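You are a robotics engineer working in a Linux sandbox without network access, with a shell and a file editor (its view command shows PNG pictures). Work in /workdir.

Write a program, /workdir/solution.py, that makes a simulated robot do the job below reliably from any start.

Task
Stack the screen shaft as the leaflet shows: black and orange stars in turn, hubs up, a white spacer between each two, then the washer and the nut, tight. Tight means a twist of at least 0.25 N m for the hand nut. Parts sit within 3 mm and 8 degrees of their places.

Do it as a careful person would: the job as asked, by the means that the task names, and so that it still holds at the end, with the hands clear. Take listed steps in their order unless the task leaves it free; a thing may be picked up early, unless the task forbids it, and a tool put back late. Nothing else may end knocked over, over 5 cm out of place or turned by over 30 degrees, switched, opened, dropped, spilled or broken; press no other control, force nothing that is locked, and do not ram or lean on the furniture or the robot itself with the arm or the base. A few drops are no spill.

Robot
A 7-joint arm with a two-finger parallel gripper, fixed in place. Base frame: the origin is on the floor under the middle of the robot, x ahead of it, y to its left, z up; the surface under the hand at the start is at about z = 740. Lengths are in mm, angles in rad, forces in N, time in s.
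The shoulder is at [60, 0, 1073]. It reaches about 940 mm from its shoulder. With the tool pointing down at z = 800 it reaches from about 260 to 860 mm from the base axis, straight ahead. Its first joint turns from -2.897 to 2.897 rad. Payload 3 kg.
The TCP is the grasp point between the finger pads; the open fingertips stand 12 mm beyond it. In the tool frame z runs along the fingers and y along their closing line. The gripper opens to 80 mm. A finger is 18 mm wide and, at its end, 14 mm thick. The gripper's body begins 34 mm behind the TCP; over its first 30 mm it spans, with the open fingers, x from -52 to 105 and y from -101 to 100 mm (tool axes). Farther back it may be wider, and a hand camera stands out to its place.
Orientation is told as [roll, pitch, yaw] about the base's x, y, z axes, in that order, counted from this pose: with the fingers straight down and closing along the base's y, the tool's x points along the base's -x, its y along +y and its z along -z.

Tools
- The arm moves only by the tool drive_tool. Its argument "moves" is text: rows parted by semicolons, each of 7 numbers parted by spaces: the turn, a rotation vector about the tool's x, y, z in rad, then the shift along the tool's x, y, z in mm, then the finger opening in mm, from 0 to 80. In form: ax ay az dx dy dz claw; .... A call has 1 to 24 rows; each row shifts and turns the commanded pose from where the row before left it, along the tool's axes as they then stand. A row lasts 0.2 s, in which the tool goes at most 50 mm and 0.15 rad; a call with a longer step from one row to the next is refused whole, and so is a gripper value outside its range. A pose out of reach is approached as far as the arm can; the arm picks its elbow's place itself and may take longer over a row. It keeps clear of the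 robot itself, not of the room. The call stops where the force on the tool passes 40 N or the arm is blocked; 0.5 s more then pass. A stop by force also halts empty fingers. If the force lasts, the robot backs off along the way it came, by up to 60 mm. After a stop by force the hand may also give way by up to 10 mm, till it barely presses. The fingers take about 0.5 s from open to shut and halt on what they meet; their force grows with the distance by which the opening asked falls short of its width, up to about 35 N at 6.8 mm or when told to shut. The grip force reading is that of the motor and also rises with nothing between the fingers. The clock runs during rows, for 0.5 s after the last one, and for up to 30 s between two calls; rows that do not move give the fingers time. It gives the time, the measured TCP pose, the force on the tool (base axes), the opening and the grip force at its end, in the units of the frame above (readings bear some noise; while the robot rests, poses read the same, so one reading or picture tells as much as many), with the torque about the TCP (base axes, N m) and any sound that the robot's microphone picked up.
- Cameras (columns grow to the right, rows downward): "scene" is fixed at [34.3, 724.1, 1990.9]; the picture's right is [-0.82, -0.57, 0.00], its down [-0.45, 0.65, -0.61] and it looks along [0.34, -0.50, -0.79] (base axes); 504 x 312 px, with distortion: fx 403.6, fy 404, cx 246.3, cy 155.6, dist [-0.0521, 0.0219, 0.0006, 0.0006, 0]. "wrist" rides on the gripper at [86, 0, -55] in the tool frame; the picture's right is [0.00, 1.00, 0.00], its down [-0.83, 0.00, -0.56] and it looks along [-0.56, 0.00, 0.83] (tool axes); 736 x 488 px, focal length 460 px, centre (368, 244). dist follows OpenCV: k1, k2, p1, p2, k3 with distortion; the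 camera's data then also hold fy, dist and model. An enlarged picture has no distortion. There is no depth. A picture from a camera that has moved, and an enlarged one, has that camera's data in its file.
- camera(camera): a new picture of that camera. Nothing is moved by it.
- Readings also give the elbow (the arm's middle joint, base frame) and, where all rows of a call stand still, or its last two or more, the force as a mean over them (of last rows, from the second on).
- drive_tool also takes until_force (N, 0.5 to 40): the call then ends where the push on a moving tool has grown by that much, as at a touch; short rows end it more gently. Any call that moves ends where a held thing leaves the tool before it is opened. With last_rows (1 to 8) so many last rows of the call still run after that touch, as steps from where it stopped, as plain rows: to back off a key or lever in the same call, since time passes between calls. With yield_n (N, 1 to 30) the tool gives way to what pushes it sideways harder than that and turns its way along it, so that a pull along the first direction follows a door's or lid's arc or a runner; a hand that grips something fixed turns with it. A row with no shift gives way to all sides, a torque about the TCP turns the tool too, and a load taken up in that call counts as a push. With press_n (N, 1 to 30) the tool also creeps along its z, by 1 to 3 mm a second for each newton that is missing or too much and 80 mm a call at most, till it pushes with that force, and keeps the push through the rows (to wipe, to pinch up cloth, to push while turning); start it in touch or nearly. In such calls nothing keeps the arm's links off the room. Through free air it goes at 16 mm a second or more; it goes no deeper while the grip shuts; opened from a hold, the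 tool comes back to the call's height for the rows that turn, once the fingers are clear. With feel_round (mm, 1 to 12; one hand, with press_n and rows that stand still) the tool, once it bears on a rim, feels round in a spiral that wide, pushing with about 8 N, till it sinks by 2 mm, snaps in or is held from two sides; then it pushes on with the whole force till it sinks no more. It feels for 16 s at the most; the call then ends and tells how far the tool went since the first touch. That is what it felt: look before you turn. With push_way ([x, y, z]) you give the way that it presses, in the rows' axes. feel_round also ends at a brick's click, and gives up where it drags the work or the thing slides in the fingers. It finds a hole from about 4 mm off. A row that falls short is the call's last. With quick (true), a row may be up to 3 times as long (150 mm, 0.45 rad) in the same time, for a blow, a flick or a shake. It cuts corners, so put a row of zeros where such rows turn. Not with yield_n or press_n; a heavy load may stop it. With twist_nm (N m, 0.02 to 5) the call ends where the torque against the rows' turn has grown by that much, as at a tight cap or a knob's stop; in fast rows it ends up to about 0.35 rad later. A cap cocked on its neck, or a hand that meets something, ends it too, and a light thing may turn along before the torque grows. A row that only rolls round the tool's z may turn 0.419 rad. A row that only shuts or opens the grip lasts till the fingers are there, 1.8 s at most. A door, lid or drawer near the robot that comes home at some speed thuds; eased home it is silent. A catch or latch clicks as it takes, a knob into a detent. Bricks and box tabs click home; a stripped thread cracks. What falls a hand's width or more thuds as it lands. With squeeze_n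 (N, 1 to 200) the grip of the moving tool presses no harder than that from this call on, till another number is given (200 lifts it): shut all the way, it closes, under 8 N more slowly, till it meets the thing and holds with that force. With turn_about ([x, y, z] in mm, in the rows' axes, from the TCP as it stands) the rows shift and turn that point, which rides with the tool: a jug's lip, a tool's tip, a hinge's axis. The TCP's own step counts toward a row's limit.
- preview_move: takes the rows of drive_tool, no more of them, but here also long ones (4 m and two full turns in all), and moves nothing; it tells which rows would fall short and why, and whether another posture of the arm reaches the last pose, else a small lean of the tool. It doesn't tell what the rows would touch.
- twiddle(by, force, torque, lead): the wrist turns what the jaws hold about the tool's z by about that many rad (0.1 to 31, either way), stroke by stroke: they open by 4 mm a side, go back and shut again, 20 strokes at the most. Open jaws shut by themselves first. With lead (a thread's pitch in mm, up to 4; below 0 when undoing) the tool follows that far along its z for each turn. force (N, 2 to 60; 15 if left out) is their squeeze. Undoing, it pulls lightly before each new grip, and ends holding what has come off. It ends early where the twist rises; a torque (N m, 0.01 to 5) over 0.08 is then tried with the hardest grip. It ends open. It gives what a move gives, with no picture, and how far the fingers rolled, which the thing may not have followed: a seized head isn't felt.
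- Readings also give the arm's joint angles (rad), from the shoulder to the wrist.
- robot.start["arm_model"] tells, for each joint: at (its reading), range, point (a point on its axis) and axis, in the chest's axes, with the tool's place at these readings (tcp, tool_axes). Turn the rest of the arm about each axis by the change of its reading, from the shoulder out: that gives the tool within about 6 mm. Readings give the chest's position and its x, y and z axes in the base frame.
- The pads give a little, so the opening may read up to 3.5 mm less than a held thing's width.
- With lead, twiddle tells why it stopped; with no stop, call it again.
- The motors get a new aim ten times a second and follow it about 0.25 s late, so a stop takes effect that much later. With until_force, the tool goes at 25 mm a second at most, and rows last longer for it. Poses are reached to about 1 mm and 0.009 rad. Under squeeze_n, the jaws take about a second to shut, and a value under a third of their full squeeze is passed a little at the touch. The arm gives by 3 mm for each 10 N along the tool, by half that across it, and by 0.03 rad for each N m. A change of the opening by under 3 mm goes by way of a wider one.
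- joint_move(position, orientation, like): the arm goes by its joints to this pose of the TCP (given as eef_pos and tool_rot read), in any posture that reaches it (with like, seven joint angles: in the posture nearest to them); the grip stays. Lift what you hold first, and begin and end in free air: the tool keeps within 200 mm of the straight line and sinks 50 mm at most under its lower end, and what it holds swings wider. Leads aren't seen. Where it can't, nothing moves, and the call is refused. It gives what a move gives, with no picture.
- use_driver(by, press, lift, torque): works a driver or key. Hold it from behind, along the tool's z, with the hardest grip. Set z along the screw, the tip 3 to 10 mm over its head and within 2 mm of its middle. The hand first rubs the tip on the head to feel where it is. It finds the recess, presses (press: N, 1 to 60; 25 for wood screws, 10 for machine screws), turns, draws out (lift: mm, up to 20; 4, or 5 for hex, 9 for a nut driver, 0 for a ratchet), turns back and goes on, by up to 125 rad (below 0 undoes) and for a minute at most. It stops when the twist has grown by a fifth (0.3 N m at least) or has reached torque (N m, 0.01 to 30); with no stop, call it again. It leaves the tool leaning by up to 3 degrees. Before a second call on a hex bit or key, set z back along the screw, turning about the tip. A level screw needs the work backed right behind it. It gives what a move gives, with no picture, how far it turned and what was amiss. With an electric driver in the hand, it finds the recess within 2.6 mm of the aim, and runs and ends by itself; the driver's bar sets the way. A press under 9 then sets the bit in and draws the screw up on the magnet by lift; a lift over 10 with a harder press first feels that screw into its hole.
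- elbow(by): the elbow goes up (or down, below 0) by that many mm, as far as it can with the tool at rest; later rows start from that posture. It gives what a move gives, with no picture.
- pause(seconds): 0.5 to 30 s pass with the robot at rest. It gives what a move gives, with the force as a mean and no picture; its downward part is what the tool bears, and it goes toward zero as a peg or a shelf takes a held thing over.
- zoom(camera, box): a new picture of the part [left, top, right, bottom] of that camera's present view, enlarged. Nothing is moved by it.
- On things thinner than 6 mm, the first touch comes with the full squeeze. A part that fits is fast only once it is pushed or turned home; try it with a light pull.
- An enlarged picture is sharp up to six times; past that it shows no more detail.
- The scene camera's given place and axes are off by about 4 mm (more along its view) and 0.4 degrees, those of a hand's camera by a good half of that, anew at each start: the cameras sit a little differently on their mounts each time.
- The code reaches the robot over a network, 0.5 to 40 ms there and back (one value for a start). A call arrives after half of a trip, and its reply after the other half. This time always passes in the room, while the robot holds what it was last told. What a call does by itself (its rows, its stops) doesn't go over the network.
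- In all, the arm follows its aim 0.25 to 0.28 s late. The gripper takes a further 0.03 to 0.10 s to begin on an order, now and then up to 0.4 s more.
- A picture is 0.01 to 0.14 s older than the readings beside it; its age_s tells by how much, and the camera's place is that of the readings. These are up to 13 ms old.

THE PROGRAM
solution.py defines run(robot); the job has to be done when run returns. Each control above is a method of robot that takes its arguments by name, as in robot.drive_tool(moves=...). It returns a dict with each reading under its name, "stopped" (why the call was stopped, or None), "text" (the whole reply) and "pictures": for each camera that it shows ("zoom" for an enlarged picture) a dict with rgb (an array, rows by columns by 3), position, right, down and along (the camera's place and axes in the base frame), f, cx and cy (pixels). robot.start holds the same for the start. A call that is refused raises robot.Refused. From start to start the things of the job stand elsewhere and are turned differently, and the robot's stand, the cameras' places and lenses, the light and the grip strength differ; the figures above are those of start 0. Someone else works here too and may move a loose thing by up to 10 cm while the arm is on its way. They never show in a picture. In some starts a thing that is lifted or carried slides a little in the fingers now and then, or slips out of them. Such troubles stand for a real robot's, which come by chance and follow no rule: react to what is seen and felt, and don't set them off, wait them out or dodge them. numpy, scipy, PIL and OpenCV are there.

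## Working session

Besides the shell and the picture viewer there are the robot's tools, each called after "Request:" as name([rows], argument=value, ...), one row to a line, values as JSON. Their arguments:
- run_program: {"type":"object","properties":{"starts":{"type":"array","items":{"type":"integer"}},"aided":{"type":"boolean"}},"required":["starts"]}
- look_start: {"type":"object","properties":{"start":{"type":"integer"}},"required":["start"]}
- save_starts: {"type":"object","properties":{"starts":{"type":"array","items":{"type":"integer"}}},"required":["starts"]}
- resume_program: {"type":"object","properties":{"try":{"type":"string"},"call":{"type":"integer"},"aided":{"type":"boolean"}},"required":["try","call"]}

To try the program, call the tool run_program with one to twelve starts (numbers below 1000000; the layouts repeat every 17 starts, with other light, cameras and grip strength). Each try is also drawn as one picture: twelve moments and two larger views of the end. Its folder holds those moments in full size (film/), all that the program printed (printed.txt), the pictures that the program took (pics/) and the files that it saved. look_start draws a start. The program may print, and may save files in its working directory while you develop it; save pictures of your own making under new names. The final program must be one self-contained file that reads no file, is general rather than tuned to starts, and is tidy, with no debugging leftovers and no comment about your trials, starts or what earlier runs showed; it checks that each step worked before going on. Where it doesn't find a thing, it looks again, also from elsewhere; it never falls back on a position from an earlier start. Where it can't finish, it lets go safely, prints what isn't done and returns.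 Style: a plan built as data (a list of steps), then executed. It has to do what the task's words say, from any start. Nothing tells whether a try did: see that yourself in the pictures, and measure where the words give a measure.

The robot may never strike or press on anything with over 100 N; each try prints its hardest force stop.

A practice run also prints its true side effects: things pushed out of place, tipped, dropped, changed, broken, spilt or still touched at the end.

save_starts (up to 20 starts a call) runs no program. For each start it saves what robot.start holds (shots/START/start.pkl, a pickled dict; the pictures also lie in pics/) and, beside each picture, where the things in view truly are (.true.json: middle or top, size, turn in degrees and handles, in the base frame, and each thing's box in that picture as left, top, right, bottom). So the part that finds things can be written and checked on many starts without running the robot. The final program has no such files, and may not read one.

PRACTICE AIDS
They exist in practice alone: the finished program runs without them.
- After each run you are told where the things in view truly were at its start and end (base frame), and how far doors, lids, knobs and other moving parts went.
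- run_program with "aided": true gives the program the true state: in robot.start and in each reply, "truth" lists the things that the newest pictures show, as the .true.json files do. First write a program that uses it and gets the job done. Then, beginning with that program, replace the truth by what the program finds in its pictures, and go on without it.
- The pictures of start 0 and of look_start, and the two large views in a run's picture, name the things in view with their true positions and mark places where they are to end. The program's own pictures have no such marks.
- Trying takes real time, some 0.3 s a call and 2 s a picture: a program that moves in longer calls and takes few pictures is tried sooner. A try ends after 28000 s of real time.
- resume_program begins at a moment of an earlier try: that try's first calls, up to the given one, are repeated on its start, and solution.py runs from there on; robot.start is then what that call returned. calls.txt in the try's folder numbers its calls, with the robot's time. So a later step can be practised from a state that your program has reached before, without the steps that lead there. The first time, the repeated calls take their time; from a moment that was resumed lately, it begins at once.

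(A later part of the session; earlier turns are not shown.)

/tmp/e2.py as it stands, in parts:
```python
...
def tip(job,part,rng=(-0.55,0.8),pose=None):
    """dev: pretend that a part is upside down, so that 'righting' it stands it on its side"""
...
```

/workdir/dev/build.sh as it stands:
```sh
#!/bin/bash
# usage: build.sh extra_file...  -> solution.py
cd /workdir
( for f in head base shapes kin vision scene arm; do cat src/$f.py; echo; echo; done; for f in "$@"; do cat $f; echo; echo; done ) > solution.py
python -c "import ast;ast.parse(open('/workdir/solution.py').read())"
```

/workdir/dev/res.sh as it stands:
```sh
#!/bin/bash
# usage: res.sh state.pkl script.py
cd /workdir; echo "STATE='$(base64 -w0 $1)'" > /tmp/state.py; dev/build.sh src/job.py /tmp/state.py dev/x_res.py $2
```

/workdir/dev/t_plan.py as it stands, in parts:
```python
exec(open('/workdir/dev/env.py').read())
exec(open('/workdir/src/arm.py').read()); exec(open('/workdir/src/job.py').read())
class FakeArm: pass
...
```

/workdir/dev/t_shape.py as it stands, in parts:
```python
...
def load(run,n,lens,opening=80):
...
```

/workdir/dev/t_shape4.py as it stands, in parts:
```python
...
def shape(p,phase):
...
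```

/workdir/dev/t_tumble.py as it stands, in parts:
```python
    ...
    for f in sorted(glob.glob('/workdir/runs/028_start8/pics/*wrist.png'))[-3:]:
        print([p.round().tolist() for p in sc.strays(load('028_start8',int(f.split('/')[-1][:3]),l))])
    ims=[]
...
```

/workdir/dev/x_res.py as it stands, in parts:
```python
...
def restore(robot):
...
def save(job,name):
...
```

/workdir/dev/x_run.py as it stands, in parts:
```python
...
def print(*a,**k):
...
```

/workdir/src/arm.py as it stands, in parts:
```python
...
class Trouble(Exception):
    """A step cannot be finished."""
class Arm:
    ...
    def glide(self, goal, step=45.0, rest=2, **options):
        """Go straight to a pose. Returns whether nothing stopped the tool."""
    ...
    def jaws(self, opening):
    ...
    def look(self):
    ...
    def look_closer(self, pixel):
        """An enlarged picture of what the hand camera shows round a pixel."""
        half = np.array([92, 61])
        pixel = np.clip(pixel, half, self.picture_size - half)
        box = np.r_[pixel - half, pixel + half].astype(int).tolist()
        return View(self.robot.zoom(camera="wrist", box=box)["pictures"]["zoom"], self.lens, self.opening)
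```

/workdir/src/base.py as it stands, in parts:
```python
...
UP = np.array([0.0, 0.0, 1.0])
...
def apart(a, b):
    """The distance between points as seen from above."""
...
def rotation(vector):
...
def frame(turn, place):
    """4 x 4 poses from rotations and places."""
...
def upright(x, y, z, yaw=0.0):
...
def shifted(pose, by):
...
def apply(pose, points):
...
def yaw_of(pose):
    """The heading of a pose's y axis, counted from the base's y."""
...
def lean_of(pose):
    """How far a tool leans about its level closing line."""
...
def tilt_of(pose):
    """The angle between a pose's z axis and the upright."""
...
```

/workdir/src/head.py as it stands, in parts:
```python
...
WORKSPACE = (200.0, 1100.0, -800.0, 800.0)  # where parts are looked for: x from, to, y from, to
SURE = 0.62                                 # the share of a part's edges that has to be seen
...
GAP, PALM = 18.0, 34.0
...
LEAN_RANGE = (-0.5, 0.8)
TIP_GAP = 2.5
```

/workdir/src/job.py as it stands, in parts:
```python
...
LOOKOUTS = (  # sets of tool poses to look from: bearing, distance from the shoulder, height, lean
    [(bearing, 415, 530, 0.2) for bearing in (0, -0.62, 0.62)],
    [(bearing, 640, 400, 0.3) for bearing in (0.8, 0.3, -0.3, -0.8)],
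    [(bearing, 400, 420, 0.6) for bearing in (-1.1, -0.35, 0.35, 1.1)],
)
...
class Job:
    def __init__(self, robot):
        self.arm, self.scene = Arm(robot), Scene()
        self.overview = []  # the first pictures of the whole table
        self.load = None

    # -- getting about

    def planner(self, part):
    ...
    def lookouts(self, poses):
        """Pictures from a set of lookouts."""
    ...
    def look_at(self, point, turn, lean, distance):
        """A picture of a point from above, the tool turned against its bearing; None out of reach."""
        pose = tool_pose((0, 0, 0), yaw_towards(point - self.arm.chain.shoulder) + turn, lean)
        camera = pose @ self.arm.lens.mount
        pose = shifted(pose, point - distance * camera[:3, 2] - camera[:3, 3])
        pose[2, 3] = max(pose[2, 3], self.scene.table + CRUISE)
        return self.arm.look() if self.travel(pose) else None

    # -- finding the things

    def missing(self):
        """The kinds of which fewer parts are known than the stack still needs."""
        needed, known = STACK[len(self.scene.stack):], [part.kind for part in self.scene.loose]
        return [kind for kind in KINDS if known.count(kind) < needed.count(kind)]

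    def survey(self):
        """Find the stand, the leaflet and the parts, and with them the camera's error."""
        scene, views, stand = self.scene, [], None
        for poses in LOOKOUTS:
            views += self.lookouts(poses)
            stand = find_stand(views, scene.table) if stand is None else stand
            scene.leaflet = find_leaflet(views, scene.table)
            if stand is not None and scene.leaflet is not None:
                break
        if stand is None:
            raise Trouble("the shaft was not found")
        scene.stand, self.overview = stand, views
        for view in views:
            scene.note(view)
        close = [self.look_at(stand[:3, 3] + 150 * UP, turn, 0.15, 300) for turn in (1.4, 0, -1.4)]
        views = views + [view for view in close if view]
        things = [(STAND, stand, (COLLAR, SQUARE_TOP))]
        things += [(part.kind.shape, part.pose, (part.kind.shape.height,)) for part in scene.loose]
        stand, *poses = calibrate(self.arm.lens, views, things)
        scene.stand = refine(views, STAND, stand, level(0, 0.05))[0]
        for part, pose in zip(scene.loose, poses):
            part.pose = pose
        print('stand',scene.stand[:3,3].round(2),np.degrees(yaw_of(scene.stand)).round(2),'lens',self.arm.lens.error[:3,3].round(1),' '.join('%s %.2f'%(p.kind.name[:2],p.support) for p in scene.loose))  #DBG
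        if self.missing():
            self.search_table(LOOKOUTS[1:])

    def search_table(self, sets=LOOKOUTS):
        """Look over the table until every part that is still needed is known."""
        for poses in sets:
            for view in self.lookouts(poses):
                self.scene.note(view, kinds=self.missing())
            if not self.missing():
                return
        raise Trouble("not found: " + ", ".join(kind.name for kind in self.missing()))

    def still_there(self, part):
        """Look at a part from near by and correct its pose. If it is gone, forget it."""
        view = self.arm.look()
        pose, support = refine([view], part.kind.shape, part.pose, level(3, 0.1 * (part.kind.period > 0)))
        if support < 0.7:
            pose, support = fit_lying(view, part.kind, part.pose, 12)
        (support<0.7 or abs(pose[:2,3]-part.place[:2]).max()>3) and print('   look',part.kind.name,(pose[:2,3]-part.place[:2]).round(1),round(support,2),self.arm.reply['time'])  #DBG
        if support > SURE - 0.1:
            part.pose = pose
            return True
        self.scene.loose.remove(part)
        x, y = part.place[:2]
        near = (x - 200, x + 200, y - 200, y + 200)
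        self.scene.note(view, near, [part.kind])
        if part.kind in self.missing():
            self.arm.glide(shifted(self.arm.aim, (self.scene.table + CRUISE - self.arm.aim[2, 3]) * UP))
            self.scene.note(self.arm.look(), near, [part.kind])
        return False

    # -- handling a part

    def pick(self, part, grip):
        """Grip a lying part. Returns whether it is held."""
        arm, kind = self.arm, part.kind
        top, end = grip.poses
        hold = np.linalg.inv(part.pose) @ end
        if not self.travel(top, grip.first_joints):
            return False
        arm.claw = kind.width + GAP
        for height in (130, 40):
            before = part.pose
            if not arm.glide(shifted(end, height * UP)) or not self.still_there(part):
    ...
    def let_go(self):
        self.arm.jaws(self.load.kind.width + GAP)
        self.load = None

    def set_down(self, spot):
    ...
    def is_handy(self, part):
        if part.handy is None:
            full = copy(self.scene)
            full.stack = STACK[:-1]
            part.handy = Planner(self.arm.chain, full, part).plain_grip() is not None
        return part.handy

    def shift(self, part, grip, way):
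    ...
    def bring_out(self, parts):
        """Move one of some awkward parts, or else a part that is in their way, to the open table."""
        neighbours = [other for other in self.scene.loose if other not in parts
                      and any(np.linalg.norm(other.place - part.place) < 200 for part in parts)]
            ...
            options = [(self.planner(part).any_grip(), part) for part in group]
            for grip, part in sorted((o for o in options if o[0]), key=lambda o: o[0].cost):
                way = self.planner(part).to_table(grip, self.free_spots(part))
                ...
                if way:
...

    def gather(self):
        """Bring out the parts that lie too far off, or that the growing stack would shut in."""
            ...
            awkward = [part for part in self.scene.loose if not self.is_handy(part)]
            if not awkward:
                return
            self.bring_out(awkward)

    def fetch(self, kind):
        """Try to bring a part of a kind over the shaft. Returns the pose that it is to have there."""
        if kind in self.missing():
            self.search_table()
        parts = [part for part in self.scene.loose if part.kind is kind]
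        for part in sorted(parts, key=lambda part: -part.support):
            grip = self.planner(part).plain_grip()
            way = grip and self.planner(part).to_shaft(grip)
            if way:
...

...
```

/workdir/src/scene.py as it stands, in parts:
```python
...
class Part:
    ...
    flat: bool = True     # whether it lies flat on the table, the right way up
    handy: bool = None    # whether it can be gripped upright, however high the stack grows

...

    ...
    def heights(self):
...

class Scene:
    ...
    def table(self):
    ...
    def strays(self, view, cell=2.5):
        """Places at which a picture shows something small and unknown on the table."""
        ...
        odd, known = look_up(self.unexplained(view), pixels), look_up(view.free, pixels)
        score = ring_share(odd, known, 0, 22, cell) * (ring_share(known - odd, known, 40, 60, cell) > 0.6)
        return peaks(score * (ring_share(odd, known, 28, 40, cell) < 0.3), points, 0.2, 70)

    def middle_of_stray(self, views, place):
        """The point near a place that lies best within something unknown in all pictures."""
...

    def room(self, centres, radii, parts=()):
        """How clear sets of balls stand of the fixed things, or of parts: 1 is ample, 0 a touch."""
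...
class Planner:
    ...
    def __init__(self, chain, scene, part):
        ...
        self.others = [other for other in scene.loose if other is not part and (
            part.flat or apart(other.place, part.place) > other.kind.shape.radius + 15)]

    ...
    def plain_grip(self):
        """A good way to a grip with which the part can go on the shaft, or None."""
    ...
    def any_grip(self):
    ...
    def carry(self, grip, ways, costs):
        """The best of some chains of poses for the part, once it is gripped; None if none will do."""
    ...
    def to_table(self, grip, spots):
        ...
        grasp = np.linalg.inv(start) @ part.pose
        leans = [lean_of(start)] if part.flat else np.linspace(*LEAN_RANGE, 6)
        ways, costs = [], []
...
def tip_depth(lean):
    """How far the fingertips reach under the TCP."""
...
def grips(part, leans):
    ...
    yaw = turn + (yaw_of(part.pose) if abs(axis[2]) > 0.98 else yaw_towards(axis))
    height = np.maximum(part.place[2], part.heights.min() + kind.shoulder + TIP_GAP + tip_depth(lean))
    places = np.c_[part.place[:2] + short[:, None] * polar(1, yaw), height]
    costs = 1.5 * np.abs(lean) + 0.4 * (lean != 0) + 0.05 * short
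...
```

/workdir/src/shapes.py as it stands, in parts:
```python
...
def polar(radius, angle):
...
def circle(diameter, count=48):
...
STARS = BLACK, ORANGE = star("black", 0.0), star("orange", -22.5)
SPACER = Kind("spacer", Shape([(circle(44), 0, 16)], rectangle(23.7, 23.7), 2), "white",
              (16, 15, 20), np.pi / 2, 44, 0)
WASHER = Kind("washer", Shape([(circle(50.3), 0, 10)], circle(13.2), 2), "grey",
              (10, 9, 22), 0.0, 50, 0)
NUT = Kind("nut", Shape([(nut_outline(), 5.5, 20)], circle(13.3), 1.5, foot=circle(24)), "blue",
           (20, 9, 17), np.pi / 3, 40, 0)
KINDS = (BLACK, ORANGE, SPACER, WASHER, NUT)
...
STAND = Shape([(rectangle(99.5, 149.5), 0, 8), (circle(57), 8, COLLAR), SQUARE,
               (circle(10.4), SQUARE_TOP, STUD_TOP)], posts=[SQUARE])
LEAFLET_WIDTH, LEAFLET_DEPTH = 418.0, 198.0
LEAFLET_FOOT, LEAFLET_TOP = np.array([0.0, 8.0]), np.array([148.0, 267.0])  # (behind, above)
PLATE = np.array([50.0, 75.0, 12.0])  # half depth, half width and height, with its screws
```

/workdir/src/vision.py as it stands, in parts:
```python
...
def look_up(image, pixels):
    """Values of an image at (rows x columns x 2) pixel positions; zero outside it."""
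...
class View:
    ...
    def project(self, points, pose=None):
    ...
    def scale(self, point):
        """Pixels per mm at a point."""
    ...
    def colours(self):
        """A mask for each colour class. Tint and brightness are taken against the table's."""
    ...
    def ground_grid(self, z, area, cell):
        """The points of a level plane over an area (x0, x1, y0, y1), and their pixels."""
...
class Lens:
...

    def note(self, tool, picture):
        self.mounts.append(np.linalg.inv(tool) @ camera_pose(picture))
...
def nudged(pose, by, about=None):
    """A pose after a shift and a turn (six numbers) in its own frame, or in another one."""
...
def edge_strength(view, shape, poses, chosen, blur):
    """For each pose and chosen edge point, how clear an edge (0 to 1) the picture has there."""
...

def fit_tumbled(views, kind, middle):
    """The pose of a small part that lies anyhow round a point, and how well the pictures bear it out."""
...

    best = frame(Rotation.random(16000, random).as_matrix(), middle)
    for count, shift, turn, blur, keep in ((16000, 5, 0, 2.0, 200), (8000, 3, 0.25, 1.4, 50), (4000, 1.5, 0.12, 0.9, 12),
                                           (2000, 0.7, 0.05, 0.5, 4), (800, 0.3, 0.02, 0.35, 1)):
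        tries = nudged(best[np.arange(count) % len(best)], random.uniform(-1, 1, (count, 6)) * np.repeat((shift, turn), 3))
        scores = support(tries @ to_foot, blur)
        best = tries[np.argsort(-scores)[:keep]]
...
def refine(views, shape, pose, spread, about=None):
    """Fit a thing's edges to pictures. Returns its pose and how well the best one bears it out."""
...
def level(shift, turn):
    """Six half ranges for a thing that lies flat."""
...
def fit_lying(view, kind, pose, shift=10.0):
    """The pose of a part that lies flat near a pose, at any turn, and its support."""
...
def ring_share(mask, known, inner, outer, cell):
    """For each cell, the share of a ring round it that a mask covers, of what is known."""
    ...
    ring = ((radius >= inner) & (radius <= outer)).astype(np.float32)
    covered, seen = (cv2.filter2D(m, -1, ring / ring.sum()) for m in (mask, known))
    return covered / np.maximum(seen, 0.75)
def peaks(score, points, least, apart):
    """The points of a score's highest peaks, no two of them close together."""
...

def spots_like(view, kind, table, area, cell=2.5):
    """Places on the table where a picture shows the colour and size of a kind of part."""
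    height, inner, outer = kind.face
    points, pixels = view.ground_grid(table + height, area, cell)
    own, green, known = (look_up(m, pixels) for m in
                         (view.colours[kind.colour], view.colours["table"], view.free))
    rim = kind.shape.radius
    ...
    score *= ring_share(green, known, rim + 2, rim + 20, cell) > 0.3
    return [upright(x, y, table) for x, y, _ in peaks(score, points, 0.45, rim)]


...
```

View /tmp/s.png

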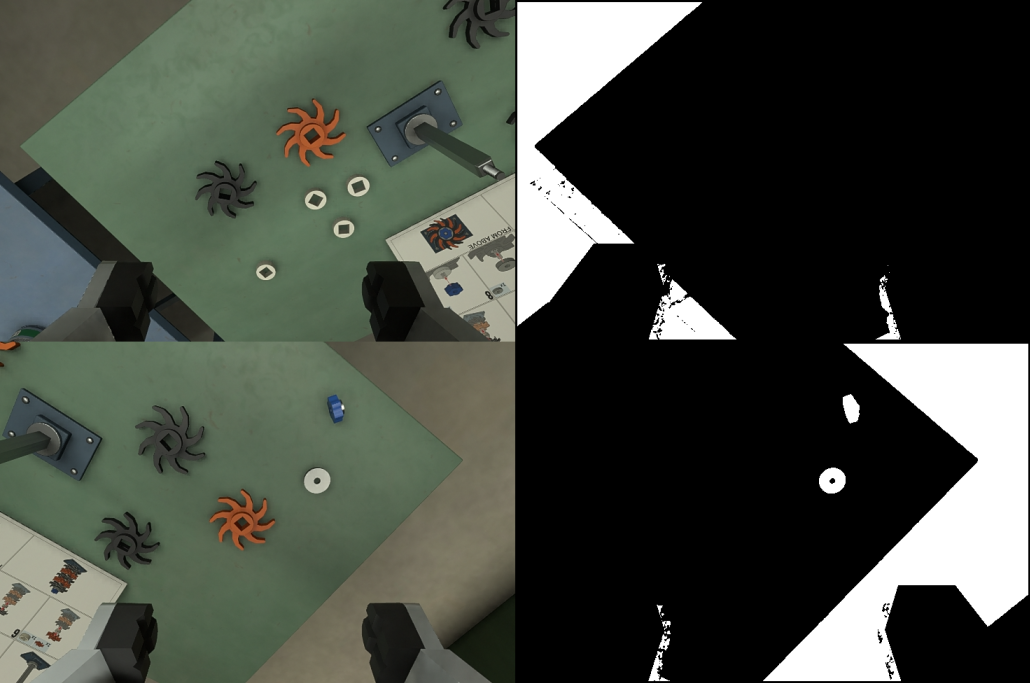

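```bash
cd /workdir; python - <<'E'
s=open('src/scene.py').read()
s=s.replace('''        score = ring_share(odd, known, 0, 22, cell) * (ring_share(known - odd, known, 40, 60, cell) > 0.6)
        return peaks(score * (ring_share(odd, known, 28, 40, cell) < 0.3), points, 0.2, 70)
''','''        around = ring_share(odd + 1 - known, np.ones_like(known), 32, 46, cell)
        return peaks(ring_share(odd, known, 0, 22, cell) - 1.3 * around, points, 0.22, 70)
''')
s=s.replace('''    def room(self, centres''','''    def note_stray(self, views, place, kinds):
        """Add the part, however it lies, that close pictures of a place show."""
        middle = self.middle_of_stray(views, place)
        fits = [(*fit_tumbled(views, kind, middle), kind) for kind in kinds]
        pose, support, kind = max(fits, key=lambda fit: fit[1])
        if kind is not NUT and tilt_of(pose) > np.pi / 2:  # it is the same either way up
            pose = pose @ frame(rotation([np.pi, 0, 0]), kind.shape.height * UP)
        part = Part(kind, pose, support, flat=False)
        print('   stray',kind.name,part.place.round(1),'tilt %.2f support %.2f'%(tilt_of(pose),support))  #DBG
        if part.heights.max() < self.table + kind.shape.height + 3.5 and tilt_of(pose) < 0.1:
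            part = Part(kind, upright(*part.place[:2], self.table, yaw_of(pose)), support)
        if support > 0.4:
            self.loose.append(part)

    def room(self, centres''')
open('src/scene.py','w').write(s)

s=open('src/job.py').read()
a=s.index('    def search_table'); b=s.index('    # -- handling a part')
s=s[:a]+'''    def search_table(self, sets=LOOKOUTS):
        """Look over the table, first where a part was lost, until all that are needed are known."""
        examined = []
        for poses in (None, *sets):
            views = self.lookouts(poses) if poses else self.look_round(self.lost_at, 1)
            for view in views:
                self.scene.note(view, kinds=self.missing())
            for view in views:
                for place in self.scene.strays(view):
                    kinds = [kind for kind in self.missing() if kind not in STARS]
                    if kinds and all(apart(place, other) > 40 for other in examined):
                        examined.append(place)
                        self.examine(place, kinds)
            if not self.missing():
                return
        raise Trouble("not found: " + ", ".join(kind.name for kind in self.missing()))

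    def examine(self, place, kinds):
        """Look closely, from several sides, at something unknown on the table."""
        views = self.look_round(place, 3, closer=True)
        print('   examine',place.round(),len(views))  #DBG
        if len(views) > 1:
            self.scene.note_stray(views, place, kinds)

    def still_there(self, part):
        """Look at a part from near by and correct its pose. If it is gone, forget it."""
        view = self.arm.look()
        if part.flat:
            pose, support = refine([view], part.kind.shape, part.pose, level(3, 0.1 * (part.kind.period > 0)))
            if support < 0.7 or part.kind is NUT:
                pose, support = fit_lying(view, part.kind, part.pose, 12 if support < 0.7 else 2)
        else:
            pose, support = part.pose, edge_support([view], part.kind.shape, part.pose[None], 1.4)[0] + 0.2
        (support<0.7 or not part.flat or abs(pose-part.pose)[:2,3].max()>3) and print('   look',part.kind.name,(pose-part.pose)[:2,3].round(1),round(support,2),self.arm.reply['time'])  #DBG
        if support > SURE - 0.1:
            part.pose = pose
            return True
        self.scene.loose.remove(part)
        self.lost_at = part.place
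        return False

'''+s[b:]
s=s.replace('''    # -- finding the things
''','''    def look_round(self, point, count, closer=False):
        """Up to so many pictures of a point, from different sides."""
        views = []
        for turn in (0, 1.3, -1.3, 0.7, -0.7, 2.2, -2.2) if point is not None else ():
            view = self.look_at(point, turn, 0.1, 420) if len(views) < count else None
            if view:
                views.append(self.arm.look_closer(view.project(point[None])[0]) if closer else view)
        return views

    # -- finding the things
''')
s=s.replace("        self.load = None\n\n    # -- getting","        self.load = None\n        self.lost_at = None  # where a part was last seen or held\n\n    # -- getting")
s=s.replace('''        self.arm.jaws(self.load.kind.width + GAP)
        self.load = None
''','''        self.arm.jaws(self.load.kind.width + GAP)
        self.load, self.lost_at = None, np.r_[self.arm.pose[:2, 3], self.scene.table]
''')
s=s.replace('''        if part.handy is None:
''','''        if part.handy is None and part.flat:
''').replace("        return part.handy\n","        return bool(part.handy)\n")
s=s.replace('''        for part in sorted(parts, key=lambda part: -part.support):
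            grip = self.planner(part).plain_grip()
''','''        for part in sorted(parts, key=lambda part: apart(part.place, self.scene.stand[:3, 3])):
            grip = part.flat and self.planner(part).plain_grip()
''')
s=s.replace('''        if kind in self.missing():
            self.search_table()
        parts = [part for part in self.scene.loose if part.kind is kind]
''','''        if self.missing():
            self.gather()
        parts = [part for part in self.scene.loose if part.kind is kind]
''')
open('src/job.py','w').write(s)

s=open('src/vision.py').read()
a=s.index('def fit_tumbled'); b=s.index('    best = frame(Rotation.random')
s=s[:a]+'''def edge_support(views, shape, poses, blur):
    """For poses of a small part, at any tilt, the mean strength of the edges that face the camera."""
    chosen = np.arange(0, len(shape.points), 1 + len(shape.points) // 130)
    total, count = 0, 0
    for view in views:
        eyes = (np.linalg.inv(poses) @ view.pose)[:, :3, 3]
        seen = np.maximum(eyes @ shape.faces[chosen].T, eyes @ shape.flanks[chosen].T) > 0
        total += (edge_strength(view, shape, poses, chosen, blur) * seen).sum(1)
        count += seen.sum(1)
    return total / count


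def fit_tumbled(views, kind, middle):
    """The pose of a small part that lies anyhow round a point, and how well the pictures bear it out."""
    random, to_foot = np.random.default_rng(0), upright(0, 0, -kind.shape.height / 2)
'''+s[b:]
s=s.replace("scores = support(tries @ to_foot, blur)","scores = edge_support(views, kind.shape, tries @ to_foot, blur)")
open('src/vision.py','w').write(s)
E
sed -i "s/int(f.split('\/')\[-1\]\[:3\]),l))\])/int(f.split('\/')[-1][:3]),l,68))])/" dev/t_tumble.py; python dev/t_tumble.py | head -3; tail -1 runs/028_start8/calls.txt
cat > /tmp/e.py <<'E'
def run(robot):
    job=restore(robot); arm=job.arm; sc=job.scene
    job.overview=job.lookouts(LOOKOUTS[0])
    sc.loose=[p for p in sc.loose if p.kind not in (NUT,WASHER)]
    job.gather(); nut=[p for p in sc.loose if p.kind is NUT][0]; print('righted',nut.place.round(),nut.flat,arm.reply['time'])
    # on its side again, then upside down
    p=tip(job,nut); sc.loose.remove(p); job.search_table(); nut=[p for p in sc.loose if p.kind is NUT][0]
    p=tip(job,nut,pose=nut.pose); sc.loose.remove(p); save(job,'flipped'); print('flipped at',arm.reply['time'])
    job.gather(); nut=[p for p in sc.loose if p.kind is NUT][0]; print('righted',nut.place.round(),nut.flat,arm.reply['time'])
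E
cat dev/x_tip.py /tmp/e.py > /tmp/e2.py; dev/res.sh runs/028_start8/tipped.pkl /tmp/e2.py
```

```text
[[422.0, 390.0, 755.0], [1098.0, -602.0, 755.0]]
[[200.0, -605.0, 755.0], [200.0, -505.0, 755.0], [200.0, -332.0, 755.0]]
[[420.0, 392.0, 755.0], [302.0, 338.0, 755.0]]
114 191.9 s camera
```

```bash
cd /workdir; sed -i 's/covered, seen = (cv2.filter2D(m, -1, ring \/ ring.sum()) for m in (mask, known))/covered, seen = (cv2.filter2D(m, -1, ring \/ ring.sum(), borderType=cv2.BORDER_REPLICATE)\n                     for m in (mask, known))/' src/vision.py; python dev/t_tumble.py | head -3; dev/res.sh runs/028_start8/tipped.pkl /tmp/e2.py
```

```text
[[422.0, 390.0, 755.0]]
[]
[[420.0, 392.0, 755.0], [302.0, 338.0, 755.0]]
```

Request:
resume_program(try="028_start8", call=114)

```text
start 8: the program ran to its end; ended at 435 s after 132 calls; force stops 0; side effects: none; picture: runs/029_start8/film.png
truly, at the start (base frame, mm): screen star middle [519.0, 130.0, 752.0], turned -105.0 degrees; star spacer middle [686.0, -198.0, 748.0], turned -100.0 degrees; screen star middle [539.0, -218.0, 752.0], turned -86.0 degrees; star spacer middle [758.0, -272.0, 748.0], turned -119.0 degrees; screen star middle [540.0, -425.0, 752.0], turned -137.0 degrees; star spacer middle [663.0, -284.0, 748.0], turned -61.0 degrees; screen star middle [575.0, 328.0, 752.0], turned -105.0 degrees; star spacer middle [756.0, -474.0, 748.0], turned -84.0 degrees; screen star middle [755.0, 160.0, 752.0], turned -178.0 degrees; end washer middle [767.0, 15.0, 745.0], turned -110.0 degrees; hand nut middle [803.0, 314.0, 750.0], turned -69.0 degrees
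truly, at the end (base frame, mm): screen star middle [519.0, 130.0, 752.0], turned -105.0 degrees; star spacer middle [686.0, -198.0, 748.0], turned -100.0 degrees; screen star middle [539.0, -218.0, 752.0], turned -86.0 degrees; star spacer middle [758.0, -272.0, 748.0], turned -119.0 degrees; screen star middle [540.0, -425.0, 752.0], turned -137.0 degrees; star spacer middle [663.0, -284.0, 748.0], turned -61.0 degrees; screen star middle [575.0, 328.0, 752.0], turned -105.0 degrees; star spacer middle [756.0, -474.0, 748.0], turned -84.0 degrees; screen star middle [755.0, 160.0, 752.0], turned -178.0 degrees; end washer middle [422.0, 394.0, 745.0], turned -70.0 degrees; hand nut middle [355.0, 297.0, 750.0], turned -123.0 degrees
   t 192.3 [397.8, 241.7, 1270.0] err [0.0, 0.0, 0.0, 0.0, 0.0, 0.0] F [0.0, -0.3, 0.4] T [0.0, -0.01, 0.04] w 68.0 None ['taken']
   examine [300. 338. 755.] 3
   stray nut [300.1 337.4 761.2] tilt 1.57 support 0.57
  bring out nut [300. 337.] room 9.93 slack 0.35 swing 0 cost 0.99 yaw 2.51 lean 0.00 [382. 202.]
   look nut [0. 0.] 0.75 242.4
   look nut [0. 0.] 0.76 244.0
   pick nut dz 0.9 False 45.1 [-0.3, -0.5, 0.1] 248.9
righted [380. 208. 750.] True 261.2
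tip nut room 7.47 slack 0.64 swing 0 cost 37.66 yaw 1.60 lean 0.80 q [ 0.92  0.53 -0.12  2.33 -0.59  0.99 -0.29] carry room 1.73 slack 0.24 cost 37.91 [[380.0, 212.0, 807.0], [382.0, 196.0, 820.0], [382.0, 196.0, 820.0], [382.0, 196.0, 770.0]] tilt 1.7915926535897935
   pick nut dz -0.3 False 39.5 [0.1, 0.2, -0.1] 276.2
   examine [395. 198. 755.] 3
   stray nut [392.6 197.4 761. ] tilt 1.57 support 0.54
tip nut room 5.87 slack 0.67 swing 0 cost 5.29 yaw 1.60 lean 0.85 q [ 0.9   0.54 -0.12  2.3  -0.62  1.04 -0.3 ] carry room 2.52 slack 0.25 cost 10.68 [[392.0, 201.0, 811.0], [382.0, 204.0, 808.0], [382.0, 204.0, 808.0], [382.0, 204.0, 758.0]] tilt 0.43933327354786833
   pick nut dz -0.8 False 45.2 [0.4, 0.2, 0.4] 321.4
flipped at 329.6
   examine [382. 200. 755.] 3
   stray nut [383.1 201.2 751.4] tilt 3.12 support 0.58
  bring out nut [383. 201.] room 6.09 slack 0.79 swing 0 cost 10.88 yaw 1.21 lean 0.85 [380. 197.]
   look nut [0. 0.] 0.88 362.0
   look nut [0. 0.] 0.79 363.5
   pick nut dz 1.6 False 39.6 [0.0, -0.5, -0.1] 367.5
   examine [372. 212. 755.] 3
   stray nut [368.7 206.7 760.9] tilt 1.57 support 0.48
  bring out nut [369. 207.] room 7.97 slack 0.39 swing 0 cost 1.83 yaw 1.30 lean 0.30 [358. 307.]
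   look nut [0. 0.] 0.64 411.1
   look nut [0. 0.] 0.64 412.6
   pick nut dz 0.4 False 45.3 [-0.3, 0.8, -1.4] 417.4
righted [354. 297. 750.] True 434.6
```

```bash
cd /workdir; cp -r src bak/src_029; cat > /tmp/e.py <<'E'
def run(robot):
    job=restore(robot); arm=job.arm; sc=job.scene
    job.overview=job.lookouts(LOOKOUTS[0])
    def near(k,xy): return min((p for p in sc.loose if p.kind is k),key=lambda p:apart(p.place,np.array(xy)))
    def drop(part,xy,z):
        pl=job.planner(part); grip=pl.any_grip(); job.pick(part,grip); job.carry([shifted(arm.aim,60*UP)])
        job.carry([shifted(arm.aim,np.r_[xy-arm.aim[:2,3],0])]); arm.glide(shifted(arm.aim,(z-60)*UP),until_force=3); job.let_go()
    drop(near(SPACER,(662,-285)),np.array([400.,-370]),0); job.search_table()
    p=tip(job,near(SPACER,(400,-370)),(-0.62,0.8)); sc.loose.remove(p)
    job.gather(); print('== rim done',arm.reply['time'])
    for name,xy,z in (('on star',(539-48,-218),14),('leaning',(540-68,-425),14)):
        drop(near(SPACER,(350,-350)),np.array(xy,float),z)
        try: job.gather()
        except Trouble as e: print('TROUBLE',e)
        print('==',name,arm.reply['time'])
E
cat dev/x_tip.py /tmp/e.py > /tmp/e2.py; dev/res.sh runs/026_start8/state01.pkl /tmp/e2.py
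```

```text
(no output)
```

Request:
resume_program(try="026_start8", call=45)

```text
start 8: the program crashed; ended at 541 s after 273 calls; force stops 0; side effects: none; picture: runs/030_start8/film.png
truly, at the start (base frame, mm): screen star middle [519.0, 130.0, 752.0], turned -105.0 degrees; star spacer middle [686.0, -198.0, 748.0], turned -100.0 degrees; screen star middle [539.0, -218.0, 752.0], turned -86.0 degrees; star spacer middle [758.0, -272.0, 748.0], turned -119.0 degrees; screen star middle [540.0, -425.0, 752.0], turned -137.0 degrees; star spacer middle [663.0, -284.0, 748.0], turned -61.0 degrees; screen star middle [575.0, 328.0, 752.0], turned -105.0 degrees; star spacer middle [756.0, -474.0, 748.0], turned -84.0 degrees; screen star middle [755.0, 160.0, 752.0], turned -178.0 degrees; end washer middle [767.0, 15.0, 745.0], turned -110.0 degrees; hand nut middle [803.0, 314.0, 750.0], turned -69.0 degrees
truly, at the end (base frame, mm): star spacer middle [686.0, -198.0, 748.0], turned -100.0 degrees; screen star middle [333.0, -330.0, 768.0], turned -108.0 degrees; star spacer middle [758.0, -272.0, 748.0], turned -119.0 degrees; screen star middle [562.0, -440.0, 752.0], turned -136.0 degrees; star spacer middle [321.0, -319.0, 748.0], turned -62.0 degrees; screen star middle [575.0, 328.0, 752.0], turned -105.0 degrees; star spacer middle [756.0, -474.0, 748.0], turned -84.0 degrees; screen star middle [755.0, 160.0, 752.0], turned -178.0 degrees; hand nut middle [494.0, 444.0, 750.0], turned -45.0 degrees
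00 yaw 0.38 lean 0.00 [ 333. -330.]
   pick orange star dz -0.7 False 45.1 [-0.5, -0.3, -0.9] 351.1
  bring out spacer [ 439. -217.] room 6.00 slack 0.43 swing 0 cost 0.00 yaw 0.34 lean 0.00 [ 454. -167.]
   look spacer [-4.1 -6.5] 0.0 369.2
  bring out orange star [ 333. -330.] room 5.26 slack 0.40 swing 0 cost 0.00 yaw -0.02 lean 0.00 [ 525. -242.]
   pick orange star dz 1.0 False 45.5 [0.0, 0.1, 0.2] 388.1
  bring out spacer [ 284. -313.] room 10.27 slack 0.26 swing 0 cost 0.36 yaw -0.05 lean 0.00 [ 325. -273.]
   look spacer [ 4.1 13.1] 0.0 405.6
   refused it found no way there; nothing moved
  bring out black star [ 540. -426.] room 7.29 slack 1.06 swing 0 cost 0.00 yaw 0.06 lean 0.00 [ 562. -440.]
   pick black star dz 0.6 False 45.5 [0.7, 0.2, 0.0] 427.3
  bring out orange star [ 525. -242.] room 3.89 slack 0.72 swing 0 cost 0.00 yaw 0.38 lean 0.00 [ 421. -119.]
   pick orange star dz 1.1 False 45.0 [-0.9, 0.0, -0.1] 449.0
  bring out spacer [ 486. -237.] room 3.36 slack 0.59 swing 0 cost 0.00 yaw 0.34 lean 0.00 [ 463. -253.]
   look spacer [-1. -3.] 0.0 464.9
  bring out orange star [ 421. -119.] room 4.77 slack 0.25 swing 0 cost 0.42 yaw 0.54 lean 0.00 [ 482. -220.]
   pick orange star dz 1.7 False 45.2 [-0.8, 0.9, 1.9] 484.3
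  bring out spacer [ 372. -124.] room 4.87 slack 0.11 swing 0 cost 0.97 yaw 0.51 lean 0.00 [ 346. -250.]
   look spacer [ 8.5 14. ] 0.0 499.9
  bring out orange star [ 482. -220.] room 4.79 slack 0.55 swing 0 cost 0.00 yaw 0.38 lean 0.00 [ 333. -330.]
   pick orange star dz 0.8 False 45.2 [0.9, 0.3, -0.7] 519.7
== on star 526.2
   look spacer [ 7.7 -6. ] 0.0 534.0
Traceback (most recent call last):
  File "solution.py", line 1629, in run
    drop(near(SPACER,(350,-350)),np.array(xy,float),z)
    ~~~~^^^^^^^^^^^^^^^^^^^^^^^^^^^^^^^^^^^^^^^^^^^^^^
  File "solution.py", line 1624, in drop
    job.carry([shifted(arm.aim,np.r_[xy-arm.aim[:2,3],0])]); arm.glide(shifted(arm.aim,(z-60)*UP),until_force=3); job.let_go()
                                                                                                                  ~~~~~~~~~~^^
  File "solution.py", line 1379, in let_go
    self.arm.jaws(self.load.kind.width + GAP)
                  ^^^^^^^^^^^^^^
AttributeError: 'NoneType' object has no attribute 'kind'
```

```bash
cd /workdir; head -42 runs/030_start8/printed.txt | cut -c1-150
```

```text
   pick spacer dz -0.7 False 42.3 [-0.3, -0.2, -0.2] 112.7
tip spacer room 5.77 slack 0.54 swing 0 cost 36.25 yaw 1.38 lean 0.80 q [-0.08  0.65 -0.62  2.3  -1.62  0.38 -0.35] carry room 4.06 slack 0.57 cost 41
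   pick spacer dz 0.4 False 43.1 [0.5, 0.3, 0.2] 139.8
== rim done 153.6
   pick spacer dz 0.4 False 43.0 [-0.6, 0.3, 0.1] 169.4
  bring out orange star [ 538. -219.] room 3.39 slack 0.73 swing 0 cost 0.00 yaw 0.43 lean 0.00 [ 361. -429.]
   pick orange star dz 0.3 False 45.2 [-0.1, 0.6, -0.7] 198.8
  bring out spacer [ 495. -222.] room 4.46 slack 0.60 swing 0 cost 0.00 yaw 0.38 lean 0.00 [ 482. -220.]
   look spacer [5.7 1. ] 0.0 219.2
  bring out orange star [ 361. -429.] room 5.18 slack 0.72 swing 0 cost 0.00 yaw -0.10 lean 0.00 [ 463. -253.]
   pick orange star dz 0.1 False 44.9 [0.7, 0.2, -0.1] 239.1
  bring out spacer [ 316. -412.] room 10.83 slack 0.59 swing 0 cost 0.00 yaw -0.13 lean 0.00 [ 394. -404.]
   look spacer [12.1  6.7] 0.0 256.5
  bring out orange star [ 463. -253.] room 4.69 slack 0.55 swing 0 cost 0.00 yaw 0.30 lean 0.00 [ 361. -429.]
   pick orange star dz -0.4 False 45.2 [-0.2, -0.4, -0.5] 275.6
  bring out spacer [ 419. -248.] room 6.60 slack 0.42 swing 0 cost 0.00 yaw 0.26 lean 0.00 [ 482. -220.]
   look spacer [-0.6 -1.3] 0.0 294.2
  bring out orange star [ 361. -429.] room 5.04 slack 0.72 swing 0 cost 0.00 yaw -0.10 lean 0.00 [ 482. -220.]
   pick orange star dz 0.2 False 45.3 [-0.1, 0.7, -0.8] 313.9
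  bring out spacer [ 320. -416.] room 10.81 slack 0.60 swing 0 cost 0.00 yaw -0.13 lean 0.00 [ 333. -330.]
   look spacer [14.6  1.6] 0.0 331.6
  bring out orange star [ 482. -220.] room 4.56 slack 0.55 swing 0 cost 0.00 yaw 0.38 lean 0.00 [ 333. -330.]
   pick orange star dz -0.7 False 45.1 [-0.5, -0.3, -0.9] 351.1
  bring out spacer [ 439. -217.] room 6.00 slack 0.43 swing 0 cost 0.00 yaw 0.34 lean 0.00 [ 454. -167.]
   look spacer [-4.1 -6.5] 0.0 369.2
  bring out orange star [ 333. -330.] room 5.26 slack 0.40 swing 0 cost 0.00 yaw -0.02 lean 0.00 [ 525. -242.]
   pick orange star dz 1.0 False 45.5 [0.0, 0.1, 0.2] 388.1
  bring out spacer [ 284. -313.] room 10.27 slack 0.26 swing 0 cost 0.36 yaw -0.05 lean 0.00 [ 325. -273.]
   look spacer [ 4.1 13.1] 0.0 405.6
   refused it found no way there; nothing moved
  bring out black star [ 540. -426.] room 7.29 slack 1.06 swing 0 cost 0.00 yaw 0.06 lean 0.00 [ 562. -440.]
   pick black star dz 0.6 False 45.5 [0.7, 0.2, 0.0] 427.3
  bring out orange star [ 525. -242.] room 3.89 slack 0.72 swing 0 cost 0.00 yaw 0.38 lean 0.00 [ 421. -119.]
   pick orange star dz 1.1 False 45.0 [-0.9, 0.0, -0.1] 449.0
  bring out spacer [ 486. -237.] room 3.36 slack 0.59 swing 0 cost 0.00 yaw 0.34 lean 0.00 [ 463. -253.]
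   look spacer [-1. -3.] 0.0 464.9
  bring out orange star [ 421. -119.] room 4.77 slack 0.25 swing 0 cost 0.42 yaw 0.54 lean 0.00 [ 482. -220.]
   pick orange star dz 1.7 False 45.2 [-0.8, 0.9, 1.9] 484.3
  bring out spacer [ 372. -124.] room 4.87 slack 0.11 swing 0 cost 0.97 yaw 0.51 lean 0.00 [ 346. -250.]
   look spacer [ 8.5 14. ] 0.0 499.9
  bring out orange star [ 482. -220.] room 4.79 slack 0.55 swing 0 cost 0.00 yaw 0.38 lean 0.00 [ 333. -330.]
   pick orange star dz 0.8 False 45.2 [0.9, 0.3, -0.7] 519.7
```

```bash
cd /workdir; python - <<'E'
s=open('src/vision.py').read()
s=s.replace('''def spots_like(view, kind, table, area, cell=2.5):
    """Places on the table where a picture shows the colour and size of a kind of part."""
    height, inner, outer = kind.face
    points, pixels = view.ground_grid(table + height, area, cell)
    own, green, known = (look_up(m, pixels) for m in
                         (view.colours[kind.colour], view.colours["table"], view.free))''','''def spots_like(view, kind, table, mask, cell=2.5):
    """Places on the table where a picture, within a mask, shows the colour and size of a kind of part."""
    height, inner, outer = kind.face
    points, pixels = view.ground_grid(table + height, WORKSPACE, cell)
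    own, green, known = (look_up(m, pixels) for m in
                         (view.colours[kind.colour] * mask, view.colours["table"], view.free))''')
s=s.replace('''    return [upright(x, y, table) for x, y, _ in peaks(score, points, 0.45, rim)]
''','''    return peaks(score, points, 0.45, rim)


def small_blobs(view, table, mask, cell=2.5):
    """Places on the table where a mask has a patch as large as a small part, however that lies."""
    points, pixels = view.ground_grid(table + 15, WORKSPACE, cell)
    patch, known = look_up(mask, pixels), look_up(view.free, pixels)
    around = ring_share(patch + 1 - known, np.ones_like(known), 32, 46, cell)
    return peaks(ring_share(patch, known, 0, 22, cell) - 1.3 * around, points, 0.22, 70)


def blob_middle(views, masks, place, radius):
    """The point near a place that lies best within a blob of that radius in all masks."""
    points = place + np.mgrid[-40:41:2, -40:41:2, -12:30:2].reshape(3, 41, -1).transpose(1, 2, 0)
    score = np.prod([look_up(cv2.GaussianBlur(mask, (0, 0), 0.55 * radius * view.scale(place)),
                             view.project(points)) for view, mask in zip(views, masks)], 0)
    return points[np.unravel_index(score.argmax(), score.shape)]
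''')
s=s.replace('''    best = frame(Rotation.random(16000, random).as_matrix(), middle)
''','''    best = frame(Rotation.random(16000, random).as_matrix(), middle)
    if kind in STARS:  # a star rests nearly level, and its middle is less sure
        best = nudged(upright(*middle), random.uniform(-1, 1, (16000, 6)) * (5, 5, 8, 0.3, 0.3, np.pi / 4))
''')
s=s.replace('"""The pose of a small part that lies anyhow','"""The pose of a part that lies anyhow').replace("For poses of a small part, at any tilt","For poses of a part, at any tilt")
open('src/vision.py','w').write(s)

s=open('src/scene.py').read()
a=s.index('    def note(self'); b=s.index('    def room(self, centres')
s=s[:a]+'''    def note(self, view):
        """Add the flat-lying parts that a picture shows, if they are not known yet."""
        for kind in KINDS:
            for place in filter(self.is_open, spots_like(view, kind, self.table, view.free)):
                near = [part for part in self.loose if apart(part.place, place) < 30]
                if all(part.support < 0.75 for part in near):
                    pose, support = fit_lying(view, kind, upright(*place[:2], self.table))
                    if support > max([SURE] + [part.support for part in near]):
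                        self.loose = [part for part in self.loose if part not in near]
                        self.loose.append(Part(kind, pose, support))

    def unexplained(self, view):
        """The mask of what a picture shows that is neither the table nor a known thing."""
        stack = np.c_[circle(2 * self.girth), np.full(48, self.level)]
        solids = [(apply(self.stand, np.vstack([STAND.points, stack])), 1)]
        solids += [(apply(part.pose, part.kind.shape.points),
                    view.colours[part.kind.colour] if part.kind in STARS else 1) for part in self.loose]
        if self.leaflet is not None:
            solids.append((apply(self.leaflet, LEAFLET_CORNERS), 1))
        mask = view.free - view.colours["table"]
        for points, colour in solids:
            hull = cv2.convexHull(np.clip(view.project(points), -9999, 9999).astype(np.int32))
            inside = cv2.fillConvexPoly(np.zeros_like(mask), hull, 1.0)
            mask *= 1 - colour * cv2.polylines(inside, [hull], True, 1.0, 8)
        return cv2.morphologyEx(mask, cv2.MORPH_OPEN, np.ones((3, 3)))

    def suspects(self, view, kinds):
        """Places at which a picture may show an unknown part of one of some kinds."""
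        mask = self.unexplained(view)
        places = [place for kind in kinds for place in spots_like(view, kind, self.table, mask)]
        return places + (small_blobs(view, self.table, mask) if set(kinds) - set(STARS) else [])

    def identify(self, views, place, kinds):
        """Add the part, however it lies, that pictures of a place from several sides show."""
        masks, found = [self.unexplained(view) for view in views], []
        for kind in kinds:
            middle = blob_middle(views, masks, place, kind.shape.radius)
            pose, support = fit_lying(views[0], kind, upright(*middle[:2], self.table))
            e=edge_support(views[1:], kind.shape, pose[None], 0.7)[0]; print('   identify',kind.name,middle.round(),'flat %.2f %.2f'%(support,e))  #DBG
            if support > SURE and edge_support(views[1:], kind.shape, pose[None], 0.7)[0] > TUMBLED:
                self.loose.append(Part(kind, pose, support))
                return
            found.append(Part(kind, *fit_tumbled(views, kind, middle), flat=False))
        part = max(found, key=lambda part: part.support)
        if part.kind is not NUT and tilt_of(part.pose) > np.pi / 2:  # it is the same either way up
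            part.pose = part.pose @ frame(rotation([np.pi, 0, 0]), part.kind.shape.height * UP)
        print('   stray',part.kind.name,part.place.round(1),'tilt %.2f support %.2f'%(tilt_of(part.pose),part.support))  #DBG
        if part.support > TUMBLED:
            self.loose.append(part)

'''+s[b:]
s=s.replace('''    height = np.maximum(part.place[2], part.heights.min() + kind.shoulder + TIP_GAP + tip_depth(lean))
''','''    floor = part.pose[2, 3] + kind.shoulder + 9 * np.sin(tilt_of(part.pose)) if kind.shoulder else part.heights.min()
    height = np.maximum(part.place[2], floor + TIP_GAP + tip_depth(lean))
''')
s=s.replace("part.flat or apart(other.place, part.place) > other.kind.shape.radius + 15)]","part.flat or apart(other.place, part.place) > other.kind.shape.radius + part.kind.shape.radius)]")
s=s.replace("leans = [lean_of(start)] if part.flat else np.linspace(*LEAN_RANGE, 6)","level = lean_of(start) - np.arcsin(part.pose[:2, 2] @ polar(1, yaw_of(start)))\n        leans = [level] if tilt_of(part.pose) < 0.45 else np.linspace(*LEAN_RANGE, 6)")
open('src/scene.py','w').write(s)

s=open('src/shapes.py').read()
s=s.replace("PLATE = np","LEAFLET_CORNERS = np.array([(x, side * LEAFLET_WIDTH / 2, z) for side in (-1, 1)\n                            for x, z in (LEAFLET_FOOT, LEAFLET_TOP, (LEAFLET_DEPTH, 0))])\nPLATE = np")
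open('src/shapes.py','w').write(s)
open('src/head.py','a').write("TUMBLED = 0.4\n")
s=open('src/arm.py').read(); s=s.replace("half = np.array([92, 61])","half = self.picture_size // 6"); open('src/arm.py','w').write(s)

s=open('src/job.py').read()
a=s.index('    def search_table'); b=s.index('    def still_there')
s=s[:a]+'''    def search_table(self):
        """Look for missing parts: first where one was lost, then over the whole table."""
        examined = []
        for poses in (None, *LOOKOUTS):
            for view in self.lookouts(poses) if poses else self.look_round(self.lost_at, 1):
                for place in self.scene.suspects(view, self.missing()):
                    if self.missing() and all(apart(place, other) > 30 for other in examined):
                        examined.append(place)
                        views = self.look_round(place, 3, closer=True)
                        if len(views) > 1:
                            self.scene.identify(views, place, self.missing())
            if not self.missing():
                return

'''+s[b:]
s=s.replace('''        if self.missing():
            self.search_table(LOOKOUTS[1:])
''','')
s=s.replace('''        if part.handy is None and part.flat:
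''','''        if part.flat and not part.handy:
''').replace("        return bool(part.handy)\n","        return part.handy\n")
s=s.replace("key=lambda o: o[0].cost):","key=lambda o: (o[1].flat, o[0].cost)):")
s=s.replace('''            if not awkward:
                return
            self.bring_out(awkward)
''','''            if awkward:
                self.bring_out(awkward)
            elif self.missing():
                raise Trouble("not found: " + ", ".join(kind.name for kind in self.missing()))
            else:
                return
        raise Trouble("the parts could not be brought within easy reach")
''')
open('src/job.py','w').write(s)
s=open('src/scene.py').read(); s=s.replace("handy: bool = None    #","handy: bool = False   #"); open('src/scene.py','w').write(s)
E
cat > /tmp/e.py <<'E'
def run(robot):
    job=restore(robot); arm=job.arm; sc=job.scene
    job.overview=job.lookouts(LOOKOUTS[0])
    def near(k,xy): return min((p for p in sc.loose if p.kind is k),key=lambda p:apart(p.place,np.array(xy)))
    def drop(part,xy,z):
        pl=job.planner(part); grip=pl.any_grip(); assert job.pick(part,grip); job.carry([shifted(arm.aim,60*UP)])
        job.carry([shifted(arm.aim,np.r_[xy-arm.aim[:2,3],0])]); arm.glide(shifted(arm.aim,(z-60)*UP),until_force=3); job.let_go()
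    def test(name,kind,src,xy,z):
        drop(near(kind,src),np.array(xy,float),z)
        try: job.gather()
        except Trouble as e: print('TROUBLE',e)
        print('==',name,arm.reply['time'])
    test('on star',SPACER,(662,-285),(539-48,-218),14)
    test('leaning',SPACER,(400,-300),near(BLACK,(540,-425)).place[:2]+(-68,0),14)
    test('star on nut',ORANGE,(575,328),near(NUT,(492,445)).place[:2]+(50,0),22)
    test('star flat',BLACK,(519,130),(440,100),25)
E
cat dev/x_tip.py /tmp/e.py > /tmp/e2.py; dev/res.sh runs/026_start8/state01.pkl /tmp/e2.py
```

```text
(no output)
```

Request:
resume_program(try="026_start8", call=45)

```text
start 8: the program ran to its end; ended at 414 s after 212 calls; force stops 0; side effects: none; picture: runs/031_start8/film.png
truly, at the start (base frame, mm): screen star middle [519.0, 130.0, 752.0], turned -105.0 degrees; star spacer middle [686.0, -198.0, 748.0], turned -100.0 degrees; screen star middle [539.0, -218.0, 752.0], turned -86.0 degrees; star spacer middle [758.0, -272.0, 748.0], turned -119.0 degrees; screen star middle [540.0, -425.0, 752.0], turned -137.0 degrees; star spacer middle [663.0, -284.0, 748.0], turned -61.0 degrees; screen star middle [575.0, 328.0, 752.0], turned -105.0 degrees; star spacer middle [756.0, -474.0, 748.0], turned -84.0 degrees; screen star middle [755.0, 160.0, 752.0], turned -178.0 degrees; end washer middle [767.0, 15.0, 745.0], turned -110.0 degrees; hand nut middle [803.0, 314.0, 750.0], turned -69.0 degrees
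truly, at the end (base frame, mm): screen star middle [441.0, 99.0, 752.0], turned -105.0 degrees; star spacer middle [686.0, -198.0, 748.0], turned -100.0 degrees; screen star middle [539.0, -218.0, 752.0], turned -86.0 degrees; star spacer middle [758.0, -272.0, 748.0], turned -119.0 degrees; screen star middle [541.0, -425.0, 752.0], turned -137.0 degrees; star spacer middle [653.0, -307.0, 748.0], turned -81.0 degrees; screen star middle [567.0, 460.0, 752.0], turned -102.0 degrees; star spacer middle [756.0, -474.0, 748.0], turned -84.0 degrees; screen star middle [755.0, 160.0, 752.0], turned -178.0 degrees; end washer middle [423.0, 376.0, 745.0], turned -67.0 degrees; hand nut middle [489.0, 440.0, 750.0], turned -45.0 degrees

  bring out spacer [ 490. -218.] room 4.70 slack 0.57 swing 0 cost 0.03 yaw 0.32 lean 0.00 [ 403. -256.]
   look spacer [0. 0.] 0.99 153.2
   look spacer [0. 0.] 0.98 154.8
   pick spacer dz 1.2 False 42.3 [-0.1, 0.0, 1.0] 158.8
   t 161.8 [401.7, -254.4, 804.7] err [0.0, 0.0, 0.0, 0.0, 0.0, 0.0] F [0.5, -1.0, 0.4] T [0.0, 0.01, 0.03] w 0.1 stopped in row 3: the held thing left the tool; the commanded pose is now the measured one []
The spacer slipped from the fingers.
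   SLIP 161.8 [401.7, -254.4, 804.7] 0.1 13.3 stopped in row 3: the held thing left the tool; the commanded pose is now the measured one leg 1
   identify spacer [ 402. -262.  744.] flat 0.99 0.71
== on star 175.9
   pick spacer dz -0.1 False 42.9 [-0.4, 0.0, 0.3] 190.2
   identify spacer [ 468. -432.  754.] flat 0.50 0.32
   stray spacer [ 469.8 -425.4  756.2] tilt 0.35 support 0.75
  bring out spacer [ 470. -425.] room 8.18 slack 0.97 swing 0 cost 0.04 yaw -0.05 lean 0.00 [ 653. -308.]
   look spacer [0. 0.] 1.01 225.8
   look spacer [0. 0.] 0.91 227.3
   pick spacer dz -0.2 False 44.2 [0.5, 0.0, -0.5] 231.7
   identify spacer [ 650. -308.  746.] flat 0.99 0.70
== leaning 251.8
   pick orange star dz 1.3 False 44.8 [0.5, -0.1, -0.6] 266.9
   identify orange star [546. 446. 754.] flat 0.29 0.19
   stray orange star [542.4 446.1 765.3] tilt 0.21 support 0.65
  bring out orange star [542. 446.] room 9.92 slack 1.05 swing 0 cost 0.10 yaw 2.16 lean 0.00 [585. 331.]
   look orange star [0. 0.] 0.88 304.5
   look orange star [0. 0.] 0.87 306.1
   pick orange star dz 4.1 False 14.6 [0.5, -0.6, 2.8] 311.1
   pick missed 14.6
  bring out orange star [542. 446.] room 9.92 slack 1.05 swing 0 cost 0.10 yaw 2.16 lean 0.00 [585. 331.]
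   look orange star [0. 0.] 0.41 319.5
   identify orange star [554. 455. 754.] flat 0.31 0.21
   stray orange star [552.7 454.5 762.8] tilt 0.18 support 0.62
  bring out orange star [553. 454.] room 10.12 slack 1.01 swing 0 cost 0.02 yaw 1.88 lean 0.00 [585. 330.]
   look orange star [0. 0.] 0.88 350.6
   look orange star [0. 0.] 0.79 352.2
   pick orange star dz 6.1 False 0.1 [0.1, -0.1, 0.3] 357.1
   pick missed 0.1
  bring out orange star [553. 454.] room 10.12 slack 1.01 swing 0 cost 0.02 yaw 1.88 lean 0.00 [585. 330.]
   look orange star [0. 0.] 0.39 365.9
   identify orange star [566. 459. 744.] flat 0.96 0.68
== star on nut 378.5
   pick black star dz -0.6 False 44.6 [-0.1, -0.5, -1.5] 394.0
   identify black star [440. 100. 744.] flat 0.96 0.59
== star flat 414.1
```

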